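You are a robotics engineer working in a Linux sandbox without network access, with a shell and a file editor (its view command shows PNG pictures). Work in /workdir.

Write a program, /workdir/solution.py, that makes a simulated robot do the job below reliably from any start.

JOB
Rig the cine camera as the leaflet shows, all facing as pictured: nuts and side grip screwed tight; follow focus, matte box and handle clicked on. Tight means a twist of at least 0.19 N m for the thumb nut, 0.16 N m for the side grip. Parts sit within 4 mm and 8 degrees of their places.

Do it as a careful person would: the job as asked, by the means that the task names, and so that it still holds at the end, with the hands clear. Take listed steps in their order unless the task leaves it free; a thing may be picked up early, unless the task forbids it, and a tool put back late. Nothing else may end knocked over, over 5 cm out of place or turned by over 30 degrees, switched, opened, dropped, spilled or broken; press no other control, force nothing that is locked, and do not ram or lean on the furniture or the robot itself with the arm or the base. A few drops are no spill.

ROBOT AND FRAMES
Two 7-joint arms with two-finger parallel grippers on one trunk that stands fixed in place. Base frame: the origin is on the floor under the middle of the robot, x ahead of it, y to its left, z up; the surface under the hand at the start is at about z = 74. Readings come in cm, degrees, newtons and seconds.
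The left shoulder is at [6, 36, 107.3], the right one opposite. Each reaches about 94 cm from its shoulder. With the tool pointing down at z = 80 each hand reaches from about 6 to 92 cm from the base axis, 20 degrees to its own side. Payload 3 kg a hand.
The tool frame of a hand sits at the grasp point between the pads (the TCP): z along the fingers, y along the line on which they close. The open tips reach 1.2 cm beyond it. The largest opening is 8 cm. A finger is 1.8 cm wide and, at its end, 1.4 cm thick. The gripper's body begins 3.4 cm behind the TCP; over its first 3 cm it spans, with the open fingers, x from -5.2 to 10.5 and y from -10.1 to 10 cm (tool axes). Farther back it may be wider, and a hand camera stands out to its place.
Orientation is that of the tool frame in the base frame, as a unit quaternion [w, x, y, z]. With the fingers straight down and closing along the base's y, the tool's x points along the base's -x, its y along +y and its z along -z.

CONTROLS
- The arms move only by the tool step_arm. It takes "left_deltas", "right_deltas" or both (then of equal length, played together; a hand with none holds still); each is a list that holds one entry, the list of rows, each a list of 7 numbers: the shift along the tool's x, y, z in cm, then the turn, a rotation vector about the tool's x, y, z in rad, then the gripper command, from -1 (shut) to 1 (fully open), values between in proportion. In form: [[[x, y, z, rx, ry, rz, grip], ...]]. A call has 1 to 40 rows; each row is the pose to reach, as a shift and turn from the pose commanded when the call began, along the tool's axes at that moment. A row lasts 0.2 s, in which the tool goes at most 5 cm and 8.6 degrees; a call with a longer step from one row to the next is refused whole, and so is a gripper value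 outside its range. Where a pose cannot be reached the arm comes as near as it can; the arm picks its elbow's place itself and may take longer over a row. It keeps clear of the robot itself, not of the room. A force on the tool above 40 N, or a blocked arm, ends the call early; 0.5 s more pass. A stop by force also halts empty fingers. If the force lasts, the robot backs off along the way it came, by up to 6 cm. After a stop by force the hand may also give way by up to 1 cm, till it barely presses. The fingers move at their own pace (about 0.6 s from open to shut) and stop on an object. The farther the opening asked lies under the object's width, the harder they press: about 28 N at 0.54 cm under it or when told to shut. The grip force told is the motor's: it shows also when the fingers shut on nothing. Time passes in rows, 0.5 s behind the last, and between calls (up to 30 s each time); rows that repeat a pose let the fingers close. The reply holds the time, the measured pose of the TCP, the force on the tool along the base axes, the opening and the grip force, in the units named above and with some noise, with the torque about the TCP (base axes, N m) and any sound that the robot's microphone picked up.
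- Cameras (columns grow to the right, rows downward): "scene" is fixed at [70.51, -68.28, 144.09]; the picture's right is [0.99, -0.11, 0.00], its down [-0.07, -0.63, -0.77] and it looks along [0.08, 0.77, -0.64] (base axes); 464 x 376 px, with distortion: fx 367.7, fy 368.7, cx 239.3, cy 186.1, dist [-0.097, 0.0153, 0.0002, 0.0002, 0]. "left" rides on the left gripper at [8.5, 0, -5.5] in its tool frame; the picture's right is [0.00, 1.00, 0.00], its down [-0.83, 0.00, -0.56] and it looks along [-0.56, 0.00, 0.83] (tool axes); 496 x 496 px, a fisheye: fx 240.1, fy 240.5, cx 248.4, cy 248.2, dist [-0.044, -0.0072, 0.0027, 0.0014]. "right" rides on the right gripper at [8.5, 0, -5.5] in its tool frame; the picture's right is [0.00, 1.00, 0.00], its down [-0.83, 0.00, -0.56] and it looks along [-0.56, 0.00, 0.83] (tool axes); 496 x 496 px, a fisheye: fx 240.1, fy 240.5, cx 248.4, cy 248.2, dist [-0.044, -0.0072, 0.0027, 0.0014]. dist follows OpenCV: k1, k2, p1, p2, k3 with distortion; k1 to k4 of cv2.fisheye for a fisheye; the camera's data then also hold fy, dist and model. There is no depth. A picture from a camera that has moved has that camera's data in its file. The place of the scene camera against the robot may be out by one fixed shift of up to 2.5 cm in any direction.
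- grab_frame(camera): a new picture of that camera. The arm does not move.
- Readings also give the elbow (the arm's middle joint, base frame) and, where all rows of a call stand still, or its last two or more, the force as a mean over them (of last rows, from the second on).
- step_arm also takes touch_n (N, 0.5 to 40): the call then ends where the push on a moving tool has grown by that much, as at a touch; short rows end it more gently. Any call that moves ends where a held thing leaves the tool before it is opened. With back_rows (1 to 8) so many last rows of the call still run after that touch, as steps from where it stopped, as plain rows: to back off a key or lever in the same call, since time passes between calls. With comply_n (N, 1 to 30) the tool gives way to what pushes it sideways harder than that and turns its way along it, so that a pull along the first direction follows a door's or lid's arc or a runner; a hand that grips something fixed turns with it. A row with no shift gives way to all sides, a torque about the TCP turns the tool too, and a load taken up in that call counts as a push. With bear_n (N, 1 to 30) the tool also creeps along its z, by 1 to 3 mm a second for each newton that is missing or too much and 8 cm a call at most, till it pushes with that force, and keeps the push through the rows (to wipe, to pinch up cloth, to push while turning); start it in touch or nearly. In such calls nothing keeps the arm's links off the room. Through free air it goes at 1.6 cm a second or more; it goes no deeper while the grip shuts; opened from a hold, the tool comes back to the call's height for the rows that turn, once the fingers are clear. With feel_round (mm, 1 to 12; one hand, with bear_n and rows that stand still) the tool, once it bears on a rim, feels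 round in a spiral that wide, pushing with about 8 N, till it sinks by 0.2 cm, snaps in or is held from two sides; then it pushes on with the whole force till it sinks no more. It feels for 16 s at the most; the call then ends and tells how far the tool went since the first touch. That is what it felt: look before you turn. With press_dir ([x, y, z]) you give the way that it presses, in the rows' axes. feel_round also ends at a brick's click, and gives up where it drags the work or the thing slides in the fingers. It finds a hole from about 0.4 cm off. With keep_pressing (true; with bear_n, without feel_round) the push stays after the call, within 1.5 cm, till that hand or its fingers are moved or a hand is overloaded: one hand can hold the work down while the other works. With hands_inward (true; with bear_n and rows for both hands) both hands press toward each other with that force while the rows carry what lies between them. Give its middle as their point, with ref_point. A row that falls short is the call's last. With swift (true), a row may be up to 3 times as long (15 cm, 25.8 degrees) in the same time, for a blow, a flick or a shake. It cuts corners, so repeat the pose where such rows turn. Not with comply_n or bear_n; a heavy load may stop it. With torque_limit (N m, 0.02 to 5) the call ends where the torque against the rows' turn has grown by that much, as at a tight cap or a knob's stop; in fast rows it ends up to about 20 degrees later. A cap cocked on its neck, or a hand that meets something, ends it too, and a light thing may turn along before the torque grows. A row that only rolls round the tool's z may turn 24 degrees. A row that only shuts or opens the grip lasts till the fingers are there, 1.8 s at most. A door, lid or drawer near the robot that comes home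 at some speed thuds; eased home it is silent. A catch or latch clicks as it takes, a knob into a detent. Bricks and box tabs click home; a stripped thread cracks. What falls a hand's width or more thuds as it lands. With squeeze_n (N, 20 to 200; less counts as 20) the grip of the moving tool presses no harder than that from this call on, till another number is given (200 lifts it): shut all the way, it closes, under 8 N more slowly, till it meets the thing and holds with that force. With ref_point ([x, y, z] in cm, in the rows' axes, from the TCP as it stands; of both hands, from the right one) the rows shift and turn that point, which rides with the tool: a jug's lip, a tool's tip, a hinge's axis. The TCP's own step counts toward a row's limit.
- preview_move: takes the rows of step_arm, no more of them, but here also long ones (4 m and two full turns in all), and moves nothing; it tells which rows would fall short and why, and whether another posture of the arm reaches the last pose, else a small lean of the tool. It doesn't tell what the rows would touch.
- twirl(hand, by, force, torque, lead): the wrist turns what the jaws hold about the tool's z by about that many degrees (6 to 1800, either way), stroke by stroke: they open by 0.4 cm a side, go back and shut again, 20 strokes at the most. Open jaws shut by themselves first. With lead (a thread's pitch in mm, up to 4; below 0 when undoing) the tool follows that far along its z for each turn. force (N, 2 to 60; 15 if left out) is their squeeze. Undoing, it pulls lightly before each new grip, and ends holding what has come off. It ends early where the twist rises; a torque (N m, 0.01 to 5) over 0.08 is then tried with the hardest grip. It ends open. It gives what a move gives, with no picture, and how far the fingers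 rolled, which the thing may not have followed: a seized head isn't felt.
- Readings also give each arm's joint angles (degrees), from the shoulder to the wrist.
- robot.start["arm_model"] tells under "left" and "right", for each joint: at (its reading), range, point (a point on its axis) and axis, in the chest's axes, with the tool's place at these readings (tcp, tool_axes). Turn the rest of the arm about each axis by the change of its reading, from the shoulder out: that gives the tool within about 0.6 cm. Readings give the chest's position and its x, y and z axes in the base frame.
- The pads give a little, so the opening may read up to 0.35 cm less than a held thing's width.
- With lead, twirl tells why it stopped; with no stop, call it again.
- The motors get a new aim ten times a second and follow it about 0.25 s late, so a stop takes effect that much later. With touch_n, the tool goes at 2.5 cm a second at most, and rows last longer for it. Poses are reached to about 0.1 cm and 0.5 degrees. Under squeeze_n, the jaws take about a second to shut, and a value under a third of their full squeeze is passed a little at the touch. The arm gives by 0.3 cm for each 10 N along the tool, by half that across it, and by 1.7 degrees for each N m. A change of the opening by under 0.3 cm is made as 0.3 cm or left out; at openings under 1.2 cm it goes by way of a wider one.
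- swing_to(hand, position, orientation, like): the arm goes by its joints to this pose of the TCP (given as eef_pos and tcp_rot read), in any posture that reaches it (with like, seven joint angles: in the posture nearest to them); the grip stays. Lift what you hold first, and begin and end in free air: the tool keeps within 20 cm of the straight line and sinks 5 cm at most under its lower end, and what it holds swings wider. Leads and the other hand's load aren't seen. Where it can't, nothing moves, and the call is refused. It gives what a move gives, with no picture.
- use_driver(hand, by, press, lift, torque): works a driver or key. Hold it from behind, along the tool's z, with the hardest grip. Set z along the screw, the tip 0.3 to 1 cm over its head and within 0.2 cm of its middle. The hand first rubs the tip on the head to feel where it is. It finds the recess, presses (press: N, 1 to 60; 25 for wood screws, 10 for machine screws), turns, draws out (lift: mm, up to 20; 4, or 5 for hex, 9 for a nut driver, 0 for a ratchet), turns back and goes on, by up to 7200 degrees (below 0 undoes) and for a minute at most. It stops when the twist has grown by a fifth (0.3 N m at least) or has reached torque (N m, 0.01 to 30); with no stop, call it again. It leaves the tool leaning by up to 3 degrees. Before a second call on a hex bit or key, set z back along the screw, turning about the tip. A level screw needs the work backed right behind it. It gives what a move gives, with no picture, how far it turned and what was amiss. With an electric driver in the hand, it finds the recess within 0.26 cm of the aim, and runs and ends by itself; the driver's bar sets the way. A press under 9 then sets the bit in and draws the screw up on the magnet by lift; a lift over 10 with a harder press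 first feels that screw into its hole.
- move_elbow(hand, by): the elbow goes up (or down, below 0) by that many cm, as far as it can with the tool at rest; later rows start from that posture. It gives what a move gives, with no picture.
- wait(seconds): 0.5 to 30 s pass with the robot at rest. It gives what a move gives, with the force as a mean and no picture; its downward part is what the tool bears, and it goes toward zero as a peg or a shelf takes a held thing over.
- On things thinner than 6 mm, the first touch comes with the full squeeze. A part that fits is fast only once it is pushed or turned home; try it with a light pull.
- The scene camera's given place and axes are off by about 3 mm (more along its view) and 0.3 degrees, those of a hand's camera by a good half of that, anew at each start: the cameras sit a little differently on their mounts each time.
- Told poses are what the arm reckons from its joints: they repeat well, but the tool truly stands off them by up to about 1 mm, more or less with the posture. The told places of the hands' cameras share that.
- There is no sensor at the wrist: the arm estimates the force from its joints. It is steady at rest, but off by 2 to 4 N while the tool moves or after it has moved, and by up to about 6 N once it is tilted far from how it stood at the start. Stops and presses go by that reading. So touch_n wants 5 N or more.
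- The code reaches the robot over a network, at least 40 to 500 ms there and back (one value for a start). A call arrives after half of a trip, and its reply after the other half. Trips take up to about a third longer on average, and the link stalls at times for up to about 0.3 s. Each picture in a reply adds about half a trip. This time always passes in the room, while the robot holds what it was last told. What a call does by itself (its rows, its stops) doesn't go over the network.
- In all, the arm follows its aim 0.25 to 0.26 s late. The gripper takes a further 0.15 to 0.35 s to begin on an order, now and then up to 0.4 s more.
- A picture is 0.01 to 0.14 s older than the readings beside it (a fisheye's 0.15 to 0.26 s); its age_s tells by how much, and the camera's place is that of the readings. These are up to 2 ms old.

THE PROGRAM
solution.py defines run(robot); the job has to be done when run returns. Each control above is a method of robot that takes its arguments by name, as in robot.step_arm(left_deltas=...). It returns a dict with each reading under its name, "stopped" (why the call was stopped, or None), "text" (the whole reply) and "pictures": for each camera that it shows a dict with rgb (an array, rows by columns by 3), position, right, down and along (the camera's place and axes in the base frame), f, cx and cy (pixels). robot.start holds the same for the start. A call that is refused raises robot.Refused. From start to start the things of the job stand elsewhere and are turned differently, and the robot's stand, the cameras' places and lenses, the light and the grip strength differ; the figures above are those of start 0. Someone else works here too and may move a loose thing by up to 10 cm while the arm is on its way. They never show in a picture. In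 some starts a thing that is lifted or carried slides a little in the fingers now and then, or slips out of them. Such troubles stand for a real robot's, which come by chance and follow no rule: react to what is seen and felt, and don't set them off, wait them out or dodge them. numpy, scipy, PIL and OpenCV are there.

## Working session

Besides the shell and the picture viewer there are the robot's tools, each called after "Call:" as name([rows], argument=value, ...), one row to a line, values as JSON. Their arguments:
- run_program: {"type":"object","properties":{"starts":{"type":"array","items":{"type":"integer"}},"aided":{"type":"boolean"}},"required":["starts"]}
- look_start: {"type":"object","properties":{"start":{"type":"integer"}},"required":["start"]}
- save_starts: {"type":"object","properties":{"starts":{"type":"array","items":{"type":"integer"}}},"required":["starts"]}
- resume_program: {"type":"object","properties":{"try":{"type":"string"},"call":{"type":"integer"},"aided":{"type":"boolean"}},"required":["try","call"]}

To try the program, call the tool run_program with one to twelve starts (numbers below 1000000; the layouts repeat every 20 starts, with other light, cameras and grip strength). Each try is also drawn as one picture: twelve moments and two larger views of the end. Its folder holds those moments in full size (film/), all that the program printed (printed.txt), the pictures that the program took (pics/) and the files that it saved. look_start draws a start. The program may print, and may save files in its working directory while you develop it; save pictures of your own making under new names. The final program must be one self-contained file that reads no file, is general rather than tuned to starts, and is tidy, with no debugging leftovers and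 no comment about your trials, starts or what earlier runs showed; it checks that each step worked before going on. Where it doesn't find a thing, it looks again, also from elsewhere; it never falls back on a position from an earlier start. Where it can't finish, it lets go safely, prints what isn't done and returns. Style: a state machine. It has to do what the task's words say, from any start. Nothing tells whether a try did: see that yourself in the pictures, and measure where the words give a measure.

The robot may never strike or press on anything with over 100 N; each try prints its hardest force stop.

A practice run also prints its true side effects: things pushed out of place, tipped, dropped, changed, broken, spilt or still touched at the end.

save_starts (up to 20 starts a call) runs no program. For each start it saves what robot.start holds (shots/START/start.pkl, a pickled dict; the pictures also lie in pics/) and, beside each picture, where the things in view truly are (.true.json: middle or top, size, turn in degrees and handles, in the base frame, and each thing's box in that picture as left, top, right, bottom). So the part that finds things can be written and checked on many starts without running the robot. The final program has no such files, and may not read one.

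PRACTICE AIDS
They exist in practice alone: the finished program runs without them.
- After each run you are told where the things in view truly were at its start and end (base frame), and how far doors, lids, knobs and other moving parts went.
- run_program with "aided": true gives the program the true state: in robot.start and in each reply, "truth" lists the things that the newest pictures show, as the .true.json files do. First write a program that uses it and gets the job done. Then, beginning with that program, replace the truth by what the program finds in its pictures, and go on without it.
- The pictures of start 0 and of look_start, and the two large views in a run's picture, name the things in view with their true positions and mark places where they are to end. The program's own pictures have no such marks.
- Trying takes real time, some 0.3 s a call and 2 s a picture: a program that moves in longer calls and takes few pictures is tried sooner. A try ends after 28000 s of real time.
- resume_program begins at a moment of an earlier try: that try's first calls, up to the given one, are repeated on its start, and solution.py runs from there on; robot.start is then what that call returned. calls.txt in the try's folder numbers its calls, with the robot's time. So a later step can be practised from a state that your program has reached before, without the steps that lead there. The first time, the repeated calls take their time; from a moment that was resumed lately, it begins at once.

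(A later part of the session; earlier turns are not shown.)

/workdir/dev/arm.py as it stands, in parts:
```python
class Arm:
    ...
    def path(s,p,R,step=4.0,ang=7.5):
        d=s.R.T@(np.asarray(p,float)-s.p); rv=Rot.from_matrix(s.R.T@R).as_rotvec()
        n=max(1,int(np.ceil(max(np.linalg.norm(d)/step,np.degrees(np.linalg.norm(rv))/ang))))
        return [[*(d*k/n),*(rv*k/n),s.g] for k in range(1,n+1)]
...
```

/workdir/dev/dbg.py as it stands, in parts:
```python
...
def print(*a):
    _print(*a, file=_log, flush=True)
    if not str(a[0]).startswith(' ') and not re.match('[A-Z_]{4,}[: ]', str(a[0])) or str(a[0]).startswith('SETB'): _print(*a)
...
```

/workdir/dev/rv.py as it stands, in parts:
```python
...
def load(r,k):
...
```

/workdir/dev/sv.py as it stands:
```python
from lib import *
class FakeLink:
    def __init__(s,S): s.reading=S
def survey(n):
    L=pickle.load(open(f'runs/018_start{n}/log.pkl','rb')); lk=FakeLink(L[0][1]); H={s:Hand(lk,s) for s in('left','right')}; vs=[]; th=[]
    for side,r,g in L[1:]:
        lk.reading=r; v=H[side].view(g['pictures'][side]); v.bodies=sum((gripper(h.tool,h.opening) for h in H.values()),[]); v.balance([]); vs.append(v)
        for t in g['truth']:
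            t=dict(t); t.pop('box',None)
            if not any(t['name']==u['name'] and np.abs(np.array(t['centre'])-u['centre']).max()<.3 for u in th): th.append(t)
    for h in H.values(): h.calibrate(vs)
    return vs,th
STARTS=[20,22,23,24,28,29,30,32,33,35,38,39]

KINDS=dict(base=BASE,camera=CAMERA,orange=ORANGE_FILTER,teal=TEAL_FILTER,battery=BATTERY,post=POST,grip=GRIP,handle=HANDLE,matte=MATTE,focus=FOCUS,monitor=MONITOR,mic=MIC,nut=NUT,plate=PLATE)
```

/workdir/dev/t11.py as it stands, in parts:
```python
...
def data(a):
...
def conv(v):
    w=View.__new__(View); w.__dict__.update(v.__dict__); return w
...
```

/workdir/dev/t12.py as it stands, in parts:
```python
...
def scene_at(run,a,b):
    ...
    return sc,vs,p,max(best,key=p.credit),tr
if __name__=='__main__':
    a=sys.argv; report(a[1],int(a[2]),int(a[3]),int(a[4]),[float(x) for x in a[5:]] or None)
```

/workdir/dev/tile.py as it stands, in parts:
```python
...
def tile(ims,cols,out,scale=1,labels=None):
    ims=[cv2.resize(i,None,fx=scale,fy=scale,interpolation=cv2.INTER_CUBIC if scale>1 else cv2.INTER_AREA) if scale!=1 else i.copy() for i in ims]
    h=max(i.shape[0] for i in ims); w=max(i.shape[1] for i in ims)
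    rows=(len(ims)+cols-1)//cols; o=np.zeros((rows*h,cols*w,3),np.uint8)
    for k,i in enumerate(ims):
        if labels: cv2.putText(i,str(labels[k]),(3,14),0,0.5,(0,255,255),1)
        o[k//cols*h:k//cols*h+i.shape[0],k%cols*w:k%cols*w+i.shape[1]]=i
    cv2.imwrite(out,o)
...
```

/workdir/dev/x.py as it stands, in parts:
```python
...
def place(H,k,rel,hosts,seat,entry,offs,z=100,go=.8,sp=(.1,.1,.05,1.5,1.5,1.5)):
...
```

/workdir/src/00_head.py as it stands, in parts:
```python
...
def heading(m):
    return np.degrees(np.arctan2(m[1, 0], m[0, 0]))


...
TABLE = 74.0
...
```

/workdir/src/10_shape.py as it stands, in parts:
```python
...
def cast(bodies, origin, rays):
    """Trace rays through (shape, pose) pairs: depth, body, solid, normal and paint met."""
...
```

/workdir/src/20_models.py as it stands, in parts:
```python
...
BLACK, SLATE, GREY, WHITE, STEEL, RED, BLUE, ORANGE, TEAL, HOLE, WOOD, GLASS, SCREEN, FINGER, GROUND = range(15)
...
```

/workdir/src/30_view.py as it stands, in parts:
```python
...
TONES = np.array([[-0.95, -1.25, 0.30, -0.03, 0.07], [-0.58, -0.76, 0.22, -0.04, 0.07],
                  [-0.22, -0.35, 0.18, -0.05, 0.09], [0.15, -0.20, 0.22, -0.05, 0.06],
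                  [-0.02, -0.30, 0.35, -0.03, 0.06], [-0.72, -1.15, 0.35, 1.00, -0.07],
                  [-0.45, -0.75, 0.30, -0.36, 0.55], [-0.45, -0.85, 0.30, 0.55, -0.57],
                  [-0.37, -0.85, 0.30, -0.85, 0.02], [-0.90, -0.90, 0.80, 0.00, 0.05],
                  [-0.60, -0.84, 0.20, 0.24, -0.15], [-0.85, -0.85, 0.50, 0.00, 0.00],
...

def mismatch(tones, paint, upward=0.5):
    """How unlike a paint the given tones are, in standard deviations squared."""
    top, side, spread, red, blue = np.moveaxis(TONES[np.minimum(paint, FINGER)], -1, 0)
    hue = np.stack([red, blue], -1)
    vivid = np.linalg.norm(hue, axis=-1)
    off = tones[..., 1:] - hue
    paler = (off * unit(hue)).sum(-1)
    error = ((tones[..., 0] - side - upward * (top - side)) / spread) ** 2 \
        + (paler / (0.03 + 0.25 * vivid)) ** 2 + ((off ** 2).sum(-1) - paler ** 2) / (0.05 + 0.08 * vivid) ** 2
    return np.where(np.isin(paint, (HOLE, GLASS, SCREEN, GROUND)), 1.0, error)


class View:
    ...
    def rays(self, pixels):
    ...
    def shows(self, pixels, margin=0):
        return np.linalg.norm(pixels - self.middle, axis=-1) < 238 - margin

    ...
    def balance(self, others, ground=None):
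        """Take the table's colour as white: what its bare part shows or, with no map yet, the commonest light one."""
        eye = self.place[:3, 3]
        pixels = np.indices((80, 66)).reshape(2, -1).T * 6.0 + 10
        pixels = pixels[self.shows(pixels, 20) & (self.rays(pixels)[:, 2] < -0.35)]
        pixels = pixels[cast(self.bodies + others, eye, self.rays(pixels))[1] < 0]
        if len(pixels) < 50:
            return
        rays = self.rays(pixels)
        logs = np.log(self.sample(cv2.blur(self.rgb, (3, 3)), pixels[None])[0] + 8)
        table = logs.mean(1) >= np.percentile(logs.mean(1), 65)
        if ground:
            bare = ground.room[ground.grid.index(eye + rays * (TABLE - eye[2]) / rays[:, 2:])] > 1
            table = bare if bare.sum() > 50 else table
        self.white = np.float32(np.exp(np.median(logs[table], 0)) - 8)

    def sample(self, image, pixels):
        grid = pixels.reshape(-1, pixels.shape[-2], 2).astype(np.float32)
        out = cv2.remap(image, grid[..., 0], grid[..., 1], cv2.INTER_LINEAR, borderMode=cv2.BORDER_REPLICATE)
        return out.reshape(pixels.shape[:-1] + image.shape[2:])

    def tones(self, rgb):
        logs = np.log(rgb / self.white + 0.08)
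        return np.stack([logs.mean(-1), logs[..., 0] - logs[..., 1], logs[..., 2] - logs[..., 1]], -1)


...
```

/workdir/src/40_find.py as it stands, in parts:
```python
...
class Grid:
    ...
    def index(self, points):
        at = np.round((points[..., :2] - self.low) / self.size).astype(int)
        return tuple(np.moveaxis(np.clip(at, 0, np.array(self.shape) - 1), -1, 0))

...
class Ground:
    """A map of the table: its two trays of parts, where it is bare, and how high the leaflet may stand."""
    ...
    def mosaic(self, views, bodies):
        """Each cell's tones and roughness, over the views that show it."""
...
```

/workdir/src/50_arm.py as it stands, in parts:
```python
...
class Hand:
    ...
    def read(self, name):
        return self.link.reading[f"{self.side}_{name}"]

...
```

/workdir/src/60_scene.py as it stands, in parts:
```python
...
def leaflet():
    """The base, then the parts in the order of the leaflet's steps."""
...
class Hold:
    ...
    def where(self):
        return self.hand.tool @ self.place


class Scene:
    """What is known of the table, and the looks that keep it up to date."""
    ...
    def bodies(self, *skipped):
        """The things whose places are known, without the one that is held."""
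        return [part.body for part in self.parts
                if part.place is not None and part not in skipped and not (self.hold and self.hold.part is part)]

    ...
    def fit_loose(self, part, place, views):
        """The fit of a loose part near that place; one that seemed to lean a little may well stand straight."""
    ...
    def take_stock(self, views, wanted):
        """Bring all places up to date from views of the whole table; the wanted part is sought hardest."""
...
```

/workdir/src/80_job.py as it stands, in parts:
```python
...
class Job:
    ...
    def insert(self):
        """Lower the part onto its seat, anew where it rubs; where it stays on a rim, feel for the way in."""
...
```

View /workdir/v/a.png

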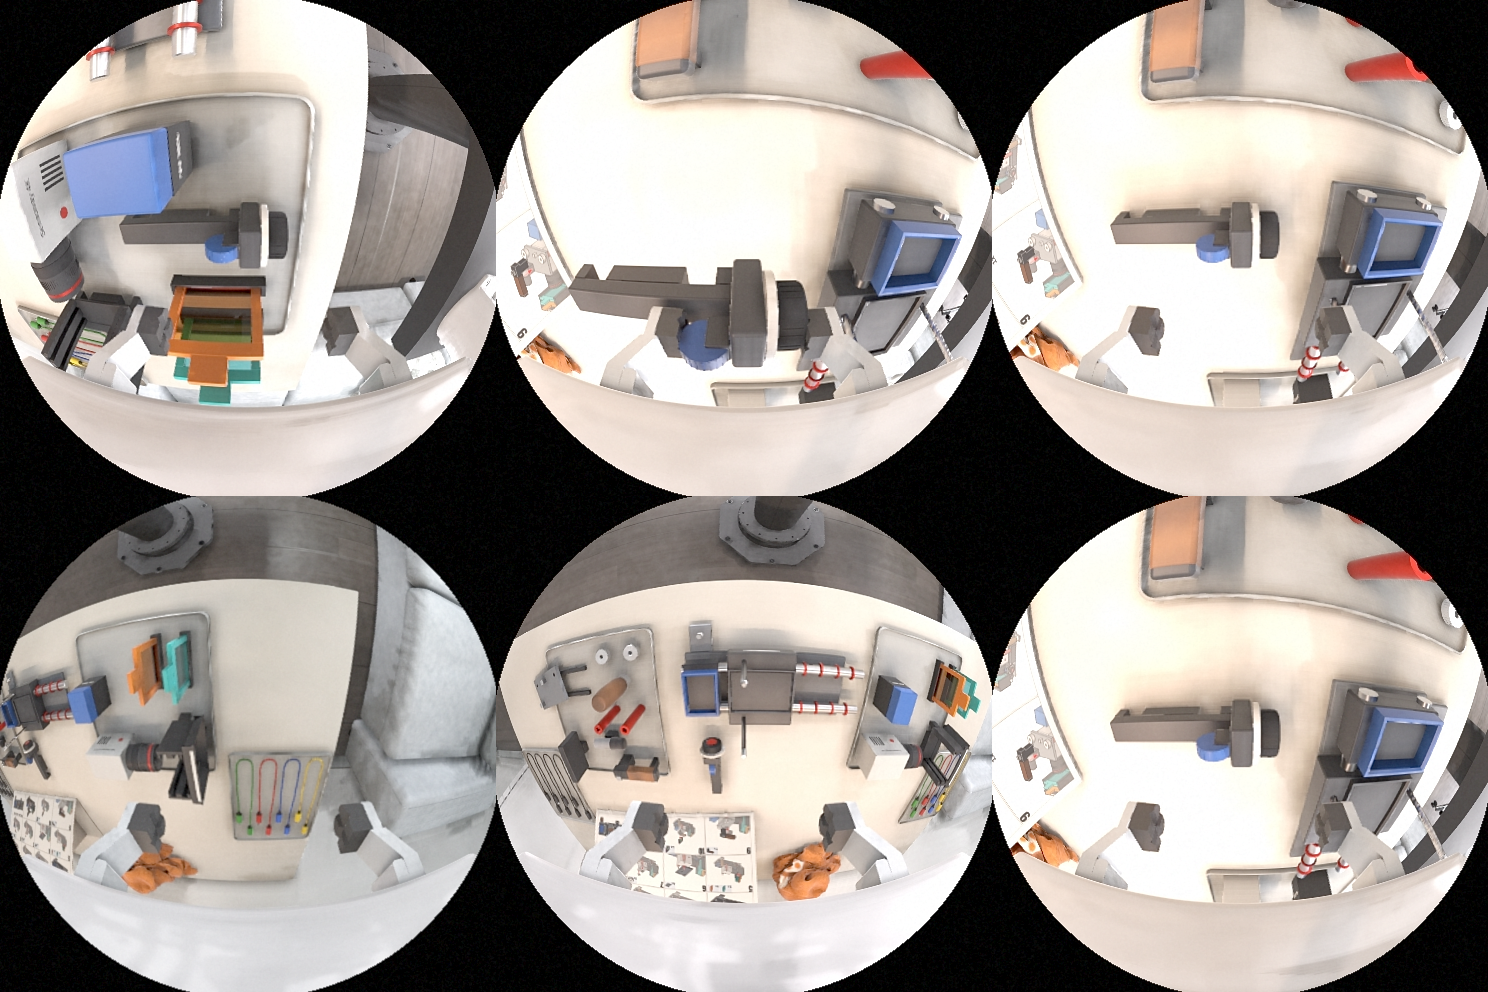

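```bash
cd /workdir; export OMP_NUM_THREADS=1 OPENBLAS_NUM_THREADS=1; cat > dev/t16.py <<'EOF'
# tone residuals per view: t16.py RUN k,k,k
from sv import *
import rv
from t11 import conv
from t12 import scene_at
def resid(v,bodies):
    eye=v.place[:3,3]; px=np.indices((124,124)).reshape(2,-1).T*4.+1; px=px[v.shows(px,10)]
    _,body,_,normal,paint=cast(bodies+v.bodies,eye,v.rays(px))
    t=v.tones(v.sample(v.rgb,px[None])[0]); out={}
    for p in range(WOOD+1):
        m=(paint==p)&(body>=0)&(body<len(bodies))
        if m.sum()>30:
            e=TONES[p]; exp=np.c_[e[1]+normal[m,2].clip(0,1)*(e[0]-e[1]),np.full(m.sum(),e[3]),np.full(m.sum(),e[4])]
            out[p]=(m.sum(),np.median(t[m]-exp,0))
    return out
if __name__=='__main__':
  run=sys.argv[1]
  sc,_,_=scene_at(run,8,8)
  for k in map(int,sys.argv[2].split(',')):
    v=rv.load(run,k); w=conv(v); bodies=[p.body for p in v.parts if p.place is not None and p is not v.held]
    w.balance(bodies,sc.ground)
    eye=v.place[:3,3]; px=np.indices((80,66)).reshape(2,-1).T*6.+10; px=px[v.shows(px,20)&(v.rays(px)[:,2]<-.35)]; px=px[cast(v.bodies+bodies,eye,v.rays(px))[1]<0]
    r=v.rays(px); bare=sc.ground.room[sc.ground.grid.index(eye+r*(TABLE-eye[2])/r[:,2:])]>1; c=v.sample(cv2.blur(v.rgb,(3,3)),px[None])[0][bare]
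    un=c.max(1)<248
    print(k,v.d['side'],'white',w.white.round(),'bare',bare.sum(),'unclipped %.2f'%un.mean(),'hue',(np.median(np.log(c[un]/c[un][:,1:2]),0).round(2) if un.sum()>3 else None),'med',np.median(c[un],0).round() if un.sum()>3 else None)
    print('    ',' '.join('%d:%s'%(p,np.round(d,2).tolist()) for p,(n,d) in resid(w,bodies).items()))
EOF
python3 dev/t16.py 031_start41 8,9,10,11,12,13,14,15,16,17,18,19,20,21,30,31; grep -n "BLACK\|WOOD" src/00_head.py src/10_shape.py | head
```

```text
8 right white [254. 254. 252.] bare 1585 unclipped 0.15 hue [ 0.09  0.   -0.09] med [220. 200. 185.]
     0:[0.21, 0.11, -0.09] 1:[0.07, 0.07, -0.05] 3:[0.02, 0.15, -0.14] 4:[0.06, 0.06, -0.05] 5:[0.08, -0.27, 0.02] 6:[-0.22, 0.17, -0.09]
9 right white [232. 216. 199.] bare 1399 unclipped 0.59 hue [ 0.06  0.   -0.06] med [220. 205. 192.]
     0:[0.24, 0.07, -0.06] 1:[-0.06, 0.01, 0.01] 3:[0.0, 0.01, -0.02] 4:[-0.09, 0.02, -0.01] 5:[-0.13, 0.12, -0.06] 6:[-0.11, 0.05, -0.04] 10:[-0.04, 0.05, -0.05]
10 right white [254. 252. 234.] bare 259 unclipped 0.29 hue [ 0.1   0.   -0.11] med [200. 180. 163.]
     0:[-0.05, 0.07, -0.03] 3:[-0.05, 0.06, -0.0] 4:[0.13, 0.06, -0.02] 6:[0.07, 0.17, -0.1] 7:[-0.14, 0.08, 0.05] 8:[-0.09, 0.24, -0.07]
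11 right white [254. 254. 249.] bare 1450 unclipped 0.16 hue [ 0.11  0.   -0.11] med [214. 191. 172.]
     0:[0.18, 0.07, -0.05] 1:[-0.17, 0.1, -0.1] 3:[-0.06, 0.16, -0.14] 4:[-0.21, 0.09, -0.06] 5:[0.04, -0.02, -0.06] 6:[-0.17, 0.17, -0.16] 10:[0.26, 0.13, -0.12]
12 right white [254. 254. 247.] bare 1627 unclipped 0.22 hue [ 0.13  0.   -0.13] med [216. 194. 171.]
     0:[0.24, 0.1, -0.08] 1:[-0.14, 0.11, -0.09] 3:[-0.04, 0.15, -0.13] 4:[-0.22, 0.1, -0.05] 5:[0.11, -0.12, -0.03] 6:[-0.08, 0.18, -0.16] 10:[0.25, 0.14, -0.12]
13 left white [201. 190. 175.] bare 943 unclipped 1.00 hue [ 0.05  0.   -0.08] med [201. 190. 175.]
     0:[-0.02, 0.03, -0.03] 1:[-0.26, 0.03, -0.0] 3:[0.02, 0.04, -0.03] 6:[0.04, 0.03, -0.01] 7:[0.18, -0.09, 0.15] 8:[0.36, 0.07, 0.02]
14 left white [224. 212. 195.] bare 1230 unclipped 1.00 hue [ 0.07  0.   -0.09] med [224. 212. 195.]
     0:[-0.05, 0.04, -0.03] 3:[-0.02, 0.04, -0.03] 8:[0.11, 0.16, 0.03]
15 left white [214. 194. 174.] bare 1343 unclipped 1.00 hue [ 0.1   0.   -0.11] med [214. 194. 174.]
     0:[-0.1, -0.0, -0.01] 1:[-0.2, -0.0, -0.0] 3:[-0.03, 0.02, -0.02] 4:[-0.05, 0.0, -0.0] 5:[0.13, -0.46, 0.09] 6:[-0.11, -0.05, 0.03]
16 left white [228. 213. 193.] bare 1069 unclipped 0.96 hue [ 0.09  0.   -0.1 ] med [227. 212. 192.]
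     0:[-0.0, 0.03, -0.01] 1:[-0.21, 0.03, 0.0] 3:[-0.03, 0.03, -0.01] 4:[-0.01, 0.0, 0.02] 5:[-0.03, -0.32, 0.03] 6:[0.04, 0.1, -0.04] 7:[0.03, -0.02, 0.09] 8:[-0.08, 0.1, -0.02]
17 right white [254. 241. 215.] bare 874 unclipped 0.33 hue [ 0.09  0.   -0.09] med [241. 220. 201.]
     0:[0.17, 0.07, -0.01] 1:[0.17, 0.03, 0.03] 3:[-0.01, 0.03, 0.02] 4:[-0.09, 0.04, 0.03] 5:[0.16, -0.31, 0.05] 6:[-0.04, 0.17, -0.08] 10:[0.08, 0.02, 0.04]
18 right white [255. 254. 232.] bare 811 unclipped 0.09 hue [ 0.13  0.   -0.14] med [219. 191. 168.]
     0:[0.16, 0.11, -0.03] 1:[0.13, 0.07, 0.01] 3:[-0.04, 0.05, 0.03] 6:[-0.02, 0.17, -0.09] 10:[0.12, 0.07, 0.02]
19 right white [255. 254. 231.] bare 1280 unclipped 0.15 hue [ 0.13  0.   -0.12] med [220. 194. 173.]
     0:[0.11, 0.08, -0.0] 1:[-0.11, 0.09, -0.01] 3:[-0.04, 0.05, 0.02] 4:[-0.1, 0.07, 0.01] 5:[0.07, -0.15, 0.03] 6:[-0.08, 0.15, -0.07] 10:[0.01, 0.11, -0.02]
20 right white [251. 229. 207.] bare 967 unclipped 0.42 hue [ 0.1  0.  -0.1] med [223. 201. 180.]
     0:[0.14, 0.05, -0.04] 1:[-0.07, 0.0, 0.01] 3:[-0.05, -0.01, -0.02] 4:[-0.08, 0.0, -0.01] 5:[-0.05, -0.14, -0.0] 6:[-0.02, 0.06, -0.05] 7:[0.03, -0.05, 0.11] 10:[-0.02, 0.02, -0.01]
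21 right white [254. 254. 240.] bare 1610 unclipped 0.24 hue [ 0.13  0.   -0.13] med [216. 191. 168.]
     0:[0.19, 0.1, -0.07] 1:[-0.14, 0.11, -0.07] 3:[-0.05, 0.15, -0.11] 4:[-0.21, 0.1, -0.04] 5:[0.09, -0.05, -0.01] 6:[-0.17, 0.19, -0.14] 10:[0.23, 0.13, -0.09]
30 right white [254. 236. 211.] bare 1368 unclipped 0.33 hue [ 0.12  0.   -0.11] med [218. 194. 174.]
     0:[0.04, 0.02, 0.01] 1:[-0.08, 0.02, 0.01] 4:[-0.15, 0.03, 0.01] 5:[-0.12, -0.07, -0.02] 6:[-0.35, 0.09, -0.06] 10:[-0.13, 0.05, -0.0]
31 right white [255. 254. 254.] bare 1325 unclipped 0.11 hue [ 0.12  0.   -0.1 ] med [207. 189. 166.]
     0:[0.24, 0.07, -0.07] 1:[0.08, 0.1, -0.09] 3:[-0.07, 0.1, -0.09] 4:[0.0, 0.08, -0.07] 5:[0.34, -0.39, -0.0] 6:[0.05, 0.14, -0.2] 10:[0.24, 0.08, -0.08]
```

```bash
cd /workdir; export OMP_NUM_THREADS=1 OPENBLAS_NUM_THREADS=1; cp -r src /tmp/src_bak10; python3 - <<'EOF'
import re
p='src/30_view.py'; s=open(p).read()
old=s[s.index("        rays = self.rays(pixels)\n        logs = np.log(self.sample"):s.index("    def sample(self, image, pixels):")]
new='''        rays = self.rays(pixels)
        logs = np.log(self.sample(cv2.blur(self.rgb, (3, 3)), pixels[None])[0] + 8)
        white = np.median(lightest(logs), 0)
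        if ground:
            bare = logs[ground.room[ground.grid.index(eye + rays * (TABLE - eye[2]) / rays[:, 2:])] > 1]
            logs, white = (bare, np.median(bare, 0)) if len(bare) > 50 else (logs, white)
        whole = logs[logs.max(1) < np.log(GLARE + 8)]
        if white.max() > np.log(GLARE + 8) and len(whole) > 10:
            hue = np.median(lightest(whole) - lightest(whole).mean(1, keepdims=True), 0)
            white = hue + (white - hue).max()
        self.white = np.float32(np.exp(white) - 8)
        self.rgb = np.where(self.rgb > GLARE, (self.rgb / self.white).max(2, keepdims=True) * self.white, self.rgb)

'''
s=s.replace(old,new)
s=s.replace('''        """Take the table's colour as white: what its bare part shows or, with no map yet, the commonest light one."""
''','''        """Take the table's colour as white: what its bare part shows or, with no map yet, the commonest light one.

        Where the table is overexposed its hue comes from the shadier places, and fills the clipped channels.
        """
''')
s=s.replace('''

def mismatch(''','''
GLARE = 249


def lightest(colours):
    return colours[colours.mean(1) >= np.percentile(colours.mean(1), 65)]


def mismatch(''',1)
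open(p,'w').write(s)
EOF
python3 dev/t16.py 031_start41 8,9,10,11,12,17,18,19,20,21,30,31 | cut -c1-220
```

```text
8 right white [294. 272. 252.] bare 1560 unclipped 0.16 hue [ 0.09  0.   -0.09] med [220. 200. 185.]
     0:[0.15, 0.04, -0.04] 1:[0.01, 0.0, 0.0] 3:[-0.04, 0.07, -0.08] 4:[-0.01, 0.03, -0.04] 5:[0.02, -0.35, 0.07] 6:[-0.27, 0.12, -0.04]
9 right white [232. 216. 199.] bare 1389 unclipped 0.59 hue [ 0.06  0.   -0.06] med [219. 205. 192.]
     0:[0.24, 0.07, -0.06] 1:[-0.06, 0.01, 0.01] 3:[0.01, 0.05, -0.05] 4:[-0.09, 0.03, -0.02] 5:[-0.13, 0.12, -0.06] 6:[-0.11, 0.05, -0.04] 10:[-0.04, 0.05, -0.05]
10 right white [300. 267. 235.] bare 258 unclipped 0.29 hue [ 0.1   0.   -0.11] med [198. 180. 163.]
     0:[-0.1, -0.01, 0.02] 3:[-0.09, -0.03, 0.05] 4:[0.09, 0.02, -0.01] 6:[0.01, 0.08, -0.05] 7:[-0.2, -0.02, 0.1] 8:[-0.15, 0.17, -0.02]
11 right white [303. 274. 249.] bare 1414 unclipped 0.16 hue [ 0.11  0.   -0.11] med [214. 191. 171.]
     0:[0.12, -0.01, 0.01] 1:[-0.24, 0.02, -0.04] 3:[-0.14, 0.06, -0.08] 4:[-0.29, 0.01, -0.01] 5:[-0.03, -0.12, -0.01] 6:[-0.24, 0.1, -0.11] 10:[0.18, 0.04, -0.05]
12 right white [309. 276. 247.] bare 1579 unclipped 0.23 hue [ 0.13  0.   -0.13] med [216. 194. 171.]
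     0:[0.17, 0.02, -0.02] 1:[-0.22, 0.02, -0.03] 3:[-0.09, 0.05, -0.06] 4:[-0.3, 0.01, 0.01] 5:[0.03, -0.23, 0.03] 6:[-0.16, 0.1, -0.1] 10:[0.17, 0.03, -0.05]
17 right white [263. 241. 219.] bare 863 unclipped 0.33 hue [ 0.09  0.   -0.09] med [241. 220. 201.]
     0:[0.16, 0.04, -0.03] 1:[0.15, -0.0, 0.01] 3:[0.05, 0.05, -0.06] 4:[-0.11, 0.03, 0.0] 5:[0.15, -0.34, 0.03] 6:[-0.05, 0.14, -0.1] 10:[0.06, -0.01, 0.02]
18 right white [292. 261. 232.] bare 789 unclipped 0.10 hue [ 0.13  0.   -0.14] med [219. 192. 168.]
     0:[0.12, 0.02, -0.02] 1:[0.08, -0.03, 0.03] 3:[0.02, 0.05, -0.06] 6:[-0.06, 0.09, -0.07] 10:[0.07, -0.03, 0.04]
19 right white [296. 261. 231.] bare 1245 unclipped 0.15 hue [ 0.13  0.   -0.12] med [220. 194. 173.]
     0:[0.06, -0.02, 0.02] 1:[-0.16, -0.01, 0.02] 3:[0.01, 0.05, -0.06] 4:[-0.16, 0.01, -0.01] 5:[0.01, -0.27, 0.04] 6:[-0.13, 0.05, -0.05] 10:[-0.04, 0.0, 0.0]
20 right white [252. 231. 211.] bare 949 unclipped 0.42 hue [ 0.1  0.  -0.1] med [222. 200. 179.]
     0:[0.14, 0.06, -0.05] 1:[-0.07, 0.01, 0.0] 3:[-0.06, 0.05, -0.04] 4:[-0.09, 0.03, -0.03] 5:[-0.06, -0.14, -0.01] 6:[-0.03, 0.06, -0.06] 7:[0.02, -0.04, 0.11] 10:[-0.03, 0.03, -0.02]
21 right white [302. 269. 240.] bare 1559 unclipped 0.25 hue [ 0.13  0.   -0.13] med [216. 191. 168.]
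     0:[0.13, 0.02, -0.02] 1:[-0.21, 0.02, -0.03] 3:[-0.12, 0.05, -0.06] 4:[-0.28, 0.01, 0.0] 5:[0.03, -0.16, 0.03] 6:[-0.23, 0.11, -0.1] 10:[0.16, 0.03, -0.04]
30 right white [266. 238. 213.] bare 1325 unclipped 0.33 hue [ 0.12  0.   -0.11] med [214. 192. 173.]
     0:[0.02, -0.02, 0.01] 1:[-0.1, -0.01, 0.01] 4:[-0.16, 0.03, -0.02] 5:[-0.14, -0.1, -0.02] 6:[-0.36, 0.06, -0.07] 10:[-0.15, 0.01, -0.0]
31 right white [303. 278. 254.] bare 1298 unclipped 0.11 hue [ 0.12  0.   -0.1 ] med [207. 190. 167.]
     0:[0.17, 0.0, 0.0] 1:[0.0, 0.02, -0.02] 3:[-0.07, 0.05, -0.06] 4:[-0.08, 0.03, -0.02] 5:[0.26, -0.47, 0.07] 6:[-0.02, 0.07, -0.13] 10:[0.16, 0.0, -0.0]
```

```bash
cd /workdir; export OMP_NUM_THREADS=1 OPENBLAS_NUM_THREADS=1; cat > dev/t17.py <<'EOF'
# refit of parts at known places in single views: t17.py RUN part:k,k ...
from sv import *
import rv
from t11 import conv
from t12 import scene_at
run=sys.argv[1]
for a in sys.argv[2:]:
    i,ks=a.split(':')
    for k in map(int,ks.split(',')):
        sc,vs,th=scene_at(run,k,k); p=sc.parts[int(i)]
        vs[0].balance(sc.bodies(),sc.ground)
        f=sc.fit_loose(p,p.place,vs); print(k,p.name,'%.2f*%.2f'%(f.score,f.agreement),vs[0].white.round())
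EOF
python3 dev/t17.py 031_start41 0:8,9 1:10,12,21; python3 dev/t11.py 031_start41; sed -i '/self.rgb = np.where(self.rgb > GLARE/d' src/30_view.py;  python3 dev/t17.py 031_start41 0:8,9 1:10,12,21; python3 dev/t11.py 031_start41
```

```text
8 rod base 0.60*0.85 [294. 272. 252.]
9 rod base 0.65*0.78 [232. 216. 199.]
10 follow focus 0.75*0.94 [300. 267. 235.]
12 follow focus 0.72*0.88 [309. 276. 247.]
21 follow focus 0.69*0.88 [302. 269. 240.]
031_start41 18s tea 58*85, ora 57*83, !!mic 72*90 (0.5 1 0)
[0.71700324 0.88038199]
8 rod base 0.60*0.85 [294. 272. 252.]
9 rod base 0.65*0.79 [232. 216. 199.]
10 follow focus 0.76*0.95 [301. 267. 234.]
12 follow focus 0.72*0.88 [309. 276. 247.]
21 follow focus 0.68*0.88 [302. 269. 240.]
031_start41 24s bas 60*77, tea 58*86, ora 56*83, !!mic 67*77 (0.5 1 0), han 61*74
[0.7035669  0.85152522]
```

```bash
cd /workdir; export OMP_NUM_THREADS=1 OPENBLAS_NUM_THREADS=1; python3 - <<'EOF'
p='src/30_view.py'; s=open(p).read()
old=s[s.index("        whole = logs[logs.max(1) <"):s.index("    def sample(self, image, pixels):")]
new='''        self.white = np.float32(np.exp(white) - 8)
        whole = logs[logs.max(1) < np.log(GLARE + 8)]
        if self.white.max() > GLARE and len(whole) > 10:
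            hue = np.median(lightest(whole) - lightest(whole).mean(1, keepdims=True), 0)
            self.white = np.float32(np.exp(hue + (white - hue).max()) - 8)
            self.rgb = np.where(self.rgb > GLARE, (self.rgb / self.white).max(2, keepdims=True) * self.white, self.rgb)

'''
s=s.replace(old,new); open(p,'w').write(s)
EOF
python3 dev/t17.py 031_start41 0:8,9 1:10,12,21; python3 dev/t11.py 031_start41; cat > /tmp/g.py <<'EOF'
import sys; sys.path.insert(0,'/workdir/dev')
from sv import *
from t11 import conv, data
vs,th=data(sys.argv[1]); vs=[conv(v) for v in vs]
print([v.white.round().tolist() for v in vs])
g=Ground(vs,[])
for v in vs: v.balance([],g)
print([v.white.round().tolist() for v in vs])
g2=Ground(vs,[])
ims=[]
for G in (g,g2):
    m=G.mosaic(vs,[]); ims+= [np.clip(np.dstack([128+m[0]*150]*3),0,255).astype(np.uint8), np.clip(np.dstack([128+m[2]*600,128+0*m[1],128+m[1]*600]),0,255).astype(np.uint8),np.clip(np.dstack([G.room*15,G.tall*9,G.in_tray*200]),0,255).astype(np.uint8)]
tile([cv2.resize(i,None,fx=2,fy=2,interpolation=0) for i in ims],3,'v/a.png')
EOF
python3 /tmp/g.py 031_start41
```

```text
8 rod base 0.60*0.85 [294. 272. 252.]
9 rod base 0.65*0.79 [232. 216. 199.]
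10 follow focus 0.75*0.94 [300. 267. 235.]
12 follow focus 0.72*0.88 [309. 276. 247.]
21 follow focus 0.69*0.88 [302. 269. 240.]
031_start41 20s tea 58*85, ora 57*83, !!mic 72*90 (0.5 1 0)
[0.71693394 0.88069105]
[[199.0, 189.0, 177.0], [214.0, 204.0, 187.0], [234.0, 213.0, 191.0], [208.0, 195.0, 177.0], [288.0, 267.0, 248.0], [286.0, 264.0, 244.0], [300.0, 275.0, 253.0], [269.0, 247.0, 226.0]]
[[201.0, 189.0, 174.0], [213.0, 201.0, 185.0], [232.0, 210.0, 188.0], [211.0, 196.0, 177.0], [281.0, 260.0, 241.0], [279.0, 255.0, 232.0], [293.0, 277.0, 261.0], [269.0, 246.0, 227.0]]
```

View /workdir/v/a.png

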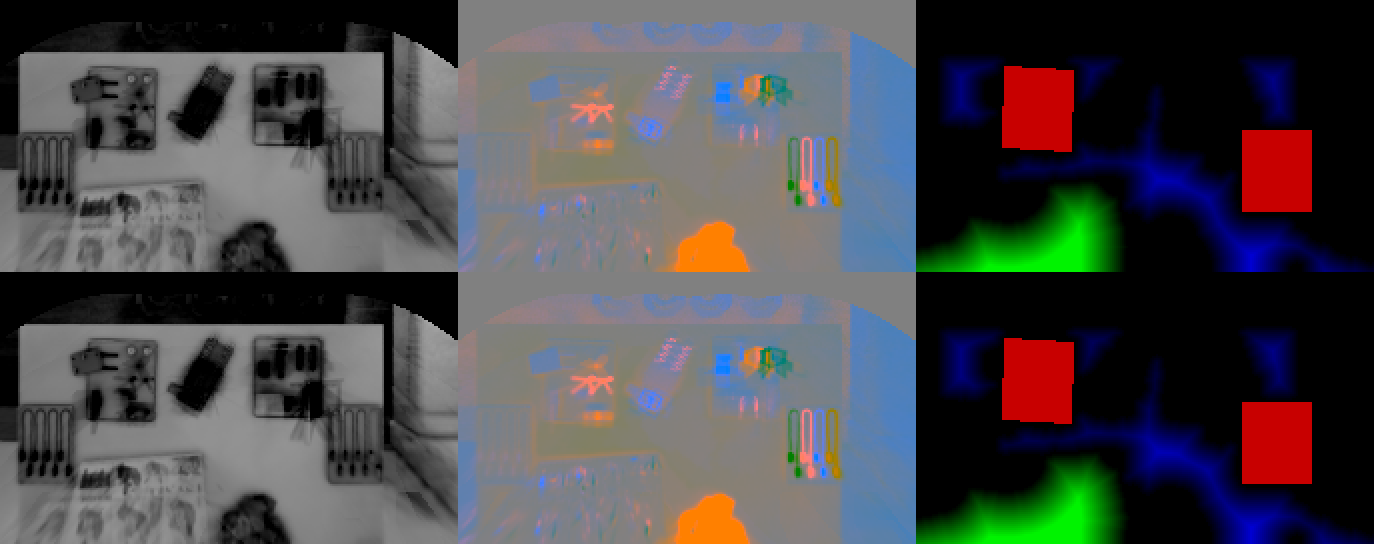

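```bash
cd /workdir; export OMP_NUM_THREADS=1 OPENBLAS_NUM_THREADS=1; cat > /tmp/g2.py <<'EOF'
import sys; sys.path.insert(0,'/workdir/dev')
from sv import *
from t11 import conv, data
for a in sys.argv[1:]:
    vs,th=data(a); vs=[conv(v) for v in vs]
    sc=Scene.__new__(Scene); sc.parts=leaflet(); sc.base=sc.parts[0]; sc.ground=sc.hold=None
    sc.take_stock(vs,sc.base)
    print(a,[(p[:2,3].round(1).tolist(),round(heading(p))) for _,p in sc.ground.rims],[(t['name'],t['centre'][:2],t['yaw']) for t in th if 'tray' in t['name']])
EOF
python3 /tmp/g2.py 031_start41; cat src/70_plan.py
```

```text
031_start41 [([56.5, 20.6], -1), ([57.8, -37.7], -2)] []


# ---------------------------------------------------------------- planning

STANDOFF = 7.0


def cheapest(options):
    """The options in the order of their costs, which stand first in them."""
    return sorted(options, key=lambda option: option[0])


class Move:
    """A hand takes a part with its tool at `grip` in the part's frame, and brings it to `goal`."""

    def __init__(self, hand, pinch, grip, goal, mounts):
        self.hand, self.pinch, self.grip, self.goal, self.mounts = hand, pinch, grip, goal, mounts
        self.opening = self.parting = self.path = None


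class Planner:
    """Chooses hands, grips, places and routes that keep clear of everything known."""

    def __init__(self, scene):
        self.scene = scene
        self.random = np.random.default_rng(0)
        self.ignored = []

    def usable(self, kind, grips, place, floor=None):
        """Those of the grips that are open to a part at that place, drawn back as far as the floor asks."""
        floor = self.scene.ground.level(place[:3, 3]) if floor is None else floor
        for number, (pinch, grip) in enumerate(grips):
            tool = place @ grip
            if lean(tool) < 62 and abs(tool[2, 1]) < 0.38:
                short = floor + 0.15 - lowest(gripper(tool, pinch.openings[-1]))
                grip = backed(grip, max(0, short / -tool[2, 2]))
                if kind.bites(pinch, grip):
                    yield number, pinch, grip

    def opening(self, hand, part, place, pinch, grip, margin):
        """The widest opening at which the hand gets to the grip and away again, or None."""
        scene = self.scene
        if not part.kind.admits(pinch, grip):
            return None
        others = scene.bodies(part, *self.ignored) + scene.ground.rims + gripper(scene.other(hand).home, 8)
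        for opening in pinch.openings:
            bodies = [body for by in (0, 2, 4.5, STANDOFF) for body in gripper(backed(place @ grip, by), opening)]
            if clearance(bodies, others, margin) >= margin and scene.ground.headroom(bodies) > 0 \
                    and clearance(bodies, [(part.kind.shape, place)], 0.03) >= 0.03:
                return opening
        return None

    def can_take(self, part, place, move):
        move.opening = self.opening(move.hand, part, place, move.pinch, move.grip, 0.2)
        return move.opening and move.hand.reaches(place @ move.grip)

    def can_leave(self, part, move):
        move.parting = self.opening(move.hand, part, move.goal, move.pinch, move.grip, 0.04)
        return move.parting and move.hand.reaches(move.goal @ move.grip)

    def effort(self, part, pinch, hand, *tools):
        """A price for that pinch with the hand at these poses; after setbacks chance has a say in it."""
        return sum(0.002 * lean(tool) ** 2 + 0.03 * lean(tool) + hand.strain(tool) for tool in tools) \
            + pinch.price + 5 * part.blamed.count(pinch) + self.random.uniform(0, 3 * part.setbacks)

    def mounting(self, part, place):
        """A move that takes the part from that place straight to its seat, or None."""
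        kind, options = part.kind, []
        for (_, pinch, grip), hand in itertools.product(self.usable(kind, kind.grips, place), self.scene.hands):
            if pinch.mounts and lean(grip) <= part.leeway and hand.strain(place @ grip) < 20 \
                    and self.opening(hand, part, place, pinch, grip, 0.2):
                for seat in part.seats():
                    watch = abs(wrap(heading(inverse(self.scene.base.place) @ seat @ grip) - part.bearing))
                    spin = abs(spin_between(place, seat)) * (0.1 if kind.fold else 0.01)
                    cost = self.effort(part, pinch, hand, place @ grip, seat @ grip) \
                        + 0.2 * lean(grip) + 0.04 * watch + 3 * pinch.shallowness(grip) + spin
                    options.append((cost, Move(hand, pinch, grip, seat, True)))
        for _, move in cheapest(options)[:60]:
            if self.can_take(part, place, move) and self.can_leave(part, move):
                return move
        return None

    def hops(self, part):
        """The rests from which the part is mounted with no, one and two more regrasps, and the grips each allows."""
        kind = part.kind
        allowed = {rest: {number: grip for number, _, grip in self.usable(kind, kind.all_grips, place, 0)}
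                   for rest, place in enumerate(kind.rests) if kind.stands(rest, 3.5)}
        mounting = {number for number, (pinch, grip) in enumerate(kind.all_grips)
                    if pinch.mounts and lean(grip) <= part.leeway}
        levels = [[0] if 0 in allowed else [rest for rest in allowed if mounting & allowed[rest].keys()]]
        for _ in range(2):
            shared = {number for rest in levels[-1] for number in allowed[rest]}
            levels.append([rest for rest in allowed if shared & allowed[rest].keys() and rest not in sum(levels, [])])
        return levels, allowed

    def spots(self, part, hand):
        """Free places on the table, the handiest first."""
        ground = self.scene.ground
        free = distance_transform_edt(~ground.grid.footprint(self.scene.bodies(part)))[::5, ::5] * ground.grid.size
        cells, room = ground.grid.cells[::5, ::5], ground.room[::5, ::5]
        reach, way = (np.linalg.norm(cells - at, axis=-1) for at in (hand.shoulder, part.place[:2, 3]))
        cost = 0.5 * np.maximum(np.abs(reach - 56) - 8, 0) - np.minimum(free, 12) - np.minimum(room, 7) + 0.15 * way
        fit = (room > 3) & (free > 5)
        return cells[fit][np.argsort(cost[fit])[:8]]

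    def regrasps(self, part, place, rest, allowed):
        """The cheapest moves that take the part from that place so that it can be set down in that rest."""
        kind, hands, options = part.kind, self.scene.hands, []
        for (number, pinch, grip), hand in itertools.product(self.usable(kind, kind.all_grips, place), hands):
            if number in allowed:
                drawn = max(grip, allowed[number], key=pinch.shallowness)
                cost = self.effort(part, pinch, hand, place @ drawn) + 0.002 * lean(kind.rests[rest] @ drawn) ** 2 \
                    + 3 * pinch.shallowness(drawn) + 30 * (not kind.stands(rest))
                options.append((cost, Move(hand, pinch, drawn, None, False), rest))
        return itertools.islice((option for option in cheapest(options) if self.can_take(part, place, option[1])), 3)

    def parking(self, part):
        """A move that sets the part down where it can be taken better, or None."""
        levels, allowed = self.hops(part)
        for nearer, rests in zip([[]] + levels, levels):
            options = [option for rest in rests for option in self.regrasps(part, part.place, rest, allowed[rest])]
            for _, move, rest in cheapest(options):
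                for goal in itertools.islice(self.placings(part, move, rest), 30):
                    if any(any(self.regrasps(part, goal, other, allowed[other])) for other in nearer) \
                            or not nearer and self.mounting(part, goal):
                        return move
        return None

    def placings(self, part, move, rest):
        """Lead the move to one free spot of the table after another, and yield each such goal."""
        kind, move.mounts = part.kind, False
        for spot in self.spots(part, move.hand):
            goals = [pose((*spot, TABLE), turn("z", yaw)) @ kind.rests[rest] for yaw in range(0, 360, 30)]
            for goal in sorted(goals, key=lambda goal: abs(spin_between(part.place @ move.grip, goal @ move.grip))):
                move.goal = goal
                if self.scene.ground.margin(apply(goal, kind.shape.corners)) > 0.5 and self.can_leave(part, move):
                    yield goal

    def clearing(self, part):
        """A loose neighbour that is in the way of taking the part, and a move that sets it aside."""
        loose = [other for other in self.scene.parts
                 if not other.mounted and other is not part and other.place is not None]
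        for other in sorted(loose, key=lambda other: clearance([other.body], [part.body], 12))[:4]:
            self.ignored = [other]
            helps = self.mounting(part, part.place) or self.parking(part)
            self.ignored = []
            move = helps and self.parking(other)
            if move:
                return other, move
        return part, None

    def route(self, hand, end):
        """Poses from the hand's aim up and across over everything, and poses from there down to `end`; or None."""
        scene, start = self.scene, hand.aim
        others = scene.bodies() + gripper(scene.other(hand).tool, 8)
        step = 3.0 if scene.load(hand, start) else 4.5

        def movers(tool):
            return gripper(tool, hand.opening) + scene.load(hand, tool)

        def clear(tool, floor):
            bodies = movers(tool)
            return lowest(bodies) > floor and clearance(bodies, others, 1.5) >= 1.5 \
                and (scene.ground is None or scene.ground.headroom(bodies) > 1.5)

        outward = np.r_[unit((start + end)[:2, 3] / 2 - hand.shoulder), 0]
        for bow, spin in itertools.product((0, 10, -10), both_ways(spin_between(start, end))):
            far = np.linalg.norm((end - start)[:2, 3]) > 4 or abs(spin) > 25 or bow
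            misses = 0
            for height in np.arange(min(start[2, 3], end[2, 3]), 120, 2.0):
                first, last = (shifted(tool, max(0, height - tool[2, 3]) * UP) for tool in (start, end))
                across = between(first, last, spin, step, 8, bow * outward)
                if misses < 4 and all(clear(tool, TABLE + (11.5 if far else 1.5)) for tool in [first, last] + across):
                    over = between(start, first, 0, step) + [first] + across + [last]
                    down = between(last, end, 0, 0.5) + [end]
                    if hand.arm.follow(over + down[::-8][::-1], hand.joints, 9):
                        return over, down
                    misses += 1
        return None

    def stroke(self, hand, part, tool, opening):
        """The widest free roll round a screw: the hand's pose in the middle of it, and half its angle."""
        others, room = self.scene.bodies(part), []
        for way in BOTH:
            angle, joints = 0, hand.joints
            while angle < 200:
                rolled = tool @ pose(rot=turn("z", way * (angle + 5)))
                track = hand.arm.follow([rolled], joints, 15)
                if not track or clearance(gripper(rolled, opening), others, 0.25) < 0.25:
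                    break
                angle, joints = angle + 5, track[0]
            room.append(angle)
        half = min(100, sum(room) / 2)
        return tool @ pose(rot=turn("z", np.clip(0, half - room[0], room[1] - half))), half

    # The base is first brought to where both hands can work on it.

    def base_room(self):
        """A map of the distance to the loose parts and the leaflet, and points that cover the base."""
        scene, grid = self.scene, self.scene.ground.grid
        taken = grid.footprint(scene.bodies(*scene.rig())) | (scene.ground.tall > 0) | ~scene.ground.top
        wire = BASE.shape.wire
        cover = wire[np.unique(np.round(wire[:, :2] / 1.5), axis=0, return_index=True)[1]]
        return distance_transform_edt(~taken) * grid.size, cover

    def base_price(self, cells, yaw, room, cover):
        """How ill the base would stand at these places: out of reach, cramped or on a tray."""
        ground, spin = self.scene.ground, turn("z", yaw)[:2, :2].T
        sole = np.array([(x, y) for x in np.linspace(-10.5, 13.4, 13) for y in (-5, 5)] + [(9.4, -9.1), (12.5, -9.1)])
        margin = ground.margin(cells[:, None] + sole @ spin)
        gap = room[ground.grid.index(cells[:, None] + cover[:, :2] @ spin)].min(-1)
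        reach = np.max([np.linalg.norm(cells + at @ spin - hand.shoulder, axis=-1)
                        for hand in self.scene.hands for at in np.array([(-8, 0), (11, 0)])], 0)
        return 0.5 * np.maximum(reach - 72, 0) + 0.1 * np.maximum(54 - cells[:, 0], 0) + 0.05 * abs(wrap(yaw + 90)) \
            + 2 * np.maximum(2.5 - margin, 0) + np.maximum(4 - gap, 0) + 30 * (margin < 0.6) + 30 * (gap < 1.2)

    def base_goal(self):
        """The best place for the base, or None where it stands well enough."""
        grid, place = self.scene.ground.grid, self.scene.base.place
        room, cover = self.base_room()
        cells = grid.cells[(np.abs(grid.cells - (62, 0)) < (20, 22)).all(-1)]
        prices = {yaw: self.base_price(cells, yaw, room, cover) for yaw in range(-180, 180, 10)}
        yaw = min(prices, key=lambda yaw: prices[yaw].min())
        if self.base_price(place[None, :2, 3], heading(place), room, cover)[0] < prices[yaw].min() + 2:
            return None
        return pose((*cells[prices[yaw].argmin()], TABLE), turn("z", yaw))

    def base_paths(self, goal):
        """Ways for the base to its goal, turning either way, the roomier one first."""
        grid, place = self.scene.ground.grid, self.scene.base.place
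        room, cover = self.base_room()
        short = wrap(heading(goal) - heading(place))
        found = []
        for spin in both_ways(short)[:1 + (abs(short) > 100)]:
            ends = np.array([(*place[:2, 3], 0), (*goal[:2, 3], spin)])
            tries = []
            for _ in range(400):
                shares = np.sort(self.random.uniform(-0.4, 1.4, (2, 2)).clip(0, 1), axis=0)[:, [0, 0, 1]]
                middle = ends[0] + shares * (ends[1] - ends[0]) + self.random.normal(size=(2, 3)) * (3, 2, 0)
                corners = np.vstack([ends[0], middle, ends[1]])
                track = np.vstack([np.linspace(a, b, int(np.linalg.norm((b - a) / (1.5, 1.5, 6))) + 2)[1:]
                                   for a, b in zip(corners, corners[1:])])
                spun = np.exp(1j * np.radians(track[:, 2:] + heading(place))) * (cover[:, 0] + 1j * cover[:, 1])
                gaps = room[grid.index(track[:, None, :2] + np.stack([spun.real, spun.imag], -1))].min(-1)
                beyond = (track[:, 0] - ends[:, 0].max()).clip(0)
                tries.append((np.sum(1 + 60 * np.exp(-1.2 * gaps) + 300 * (gaps < 0.6) + 2 * beyond), track))
            found.append(cheapest(tries)[0])
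        return [[pose((x, y, TABLE), turn("z", heading(place) + spin)) for x, y, spin in track]
                for _, track in cheapest(found)]

    def base_move(self, goal):
        """A move that carries the base to its goal or, out of reach for that, drags it nearer."""
        base = self.scene.base
        nearer = shifted(base.place, 10 * unit(goal[:3, 3] - base.place[:3, 3]))
        ways = [(True, path) for path in self.base_paths(goal)] + [(False, between(base.place, nearer, 0, 1.0))]
        for lifts, path in ways:
            options = [(self.effort(base, pinch, hand, base.place @ grip, path[-1] @ grip) + 0.5 * lean(grip),
                        hand, pinch, grip)
                       for _, pinch, grip in self.usable(BASE, BASE.grips, base.place, TABLE + (3.9 if lifts else 1.0))
                       for hand in self.scene.hands if pinch.inside == lifts and lean(grip) < (20 if lifts else 35)]
            for _, hand, pinch, grip in cheapest(options):
                move = Move(hand, pinch, grip, path[-1], False)
                move.path, others = path, self.scene.bodies(*self.scene.rig())
                if self.can_take(base, base.place, move) and self.can_leave(base, move) \
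                        and hand.arm.follow([place @ grip for place in path], hand.reaches(base.place @ grip)[0]) \
                        and all(clearance(gripper(place @ grip, 5), others, 0.5) >= 0.5 for place in path):
                    return move
        return None
```

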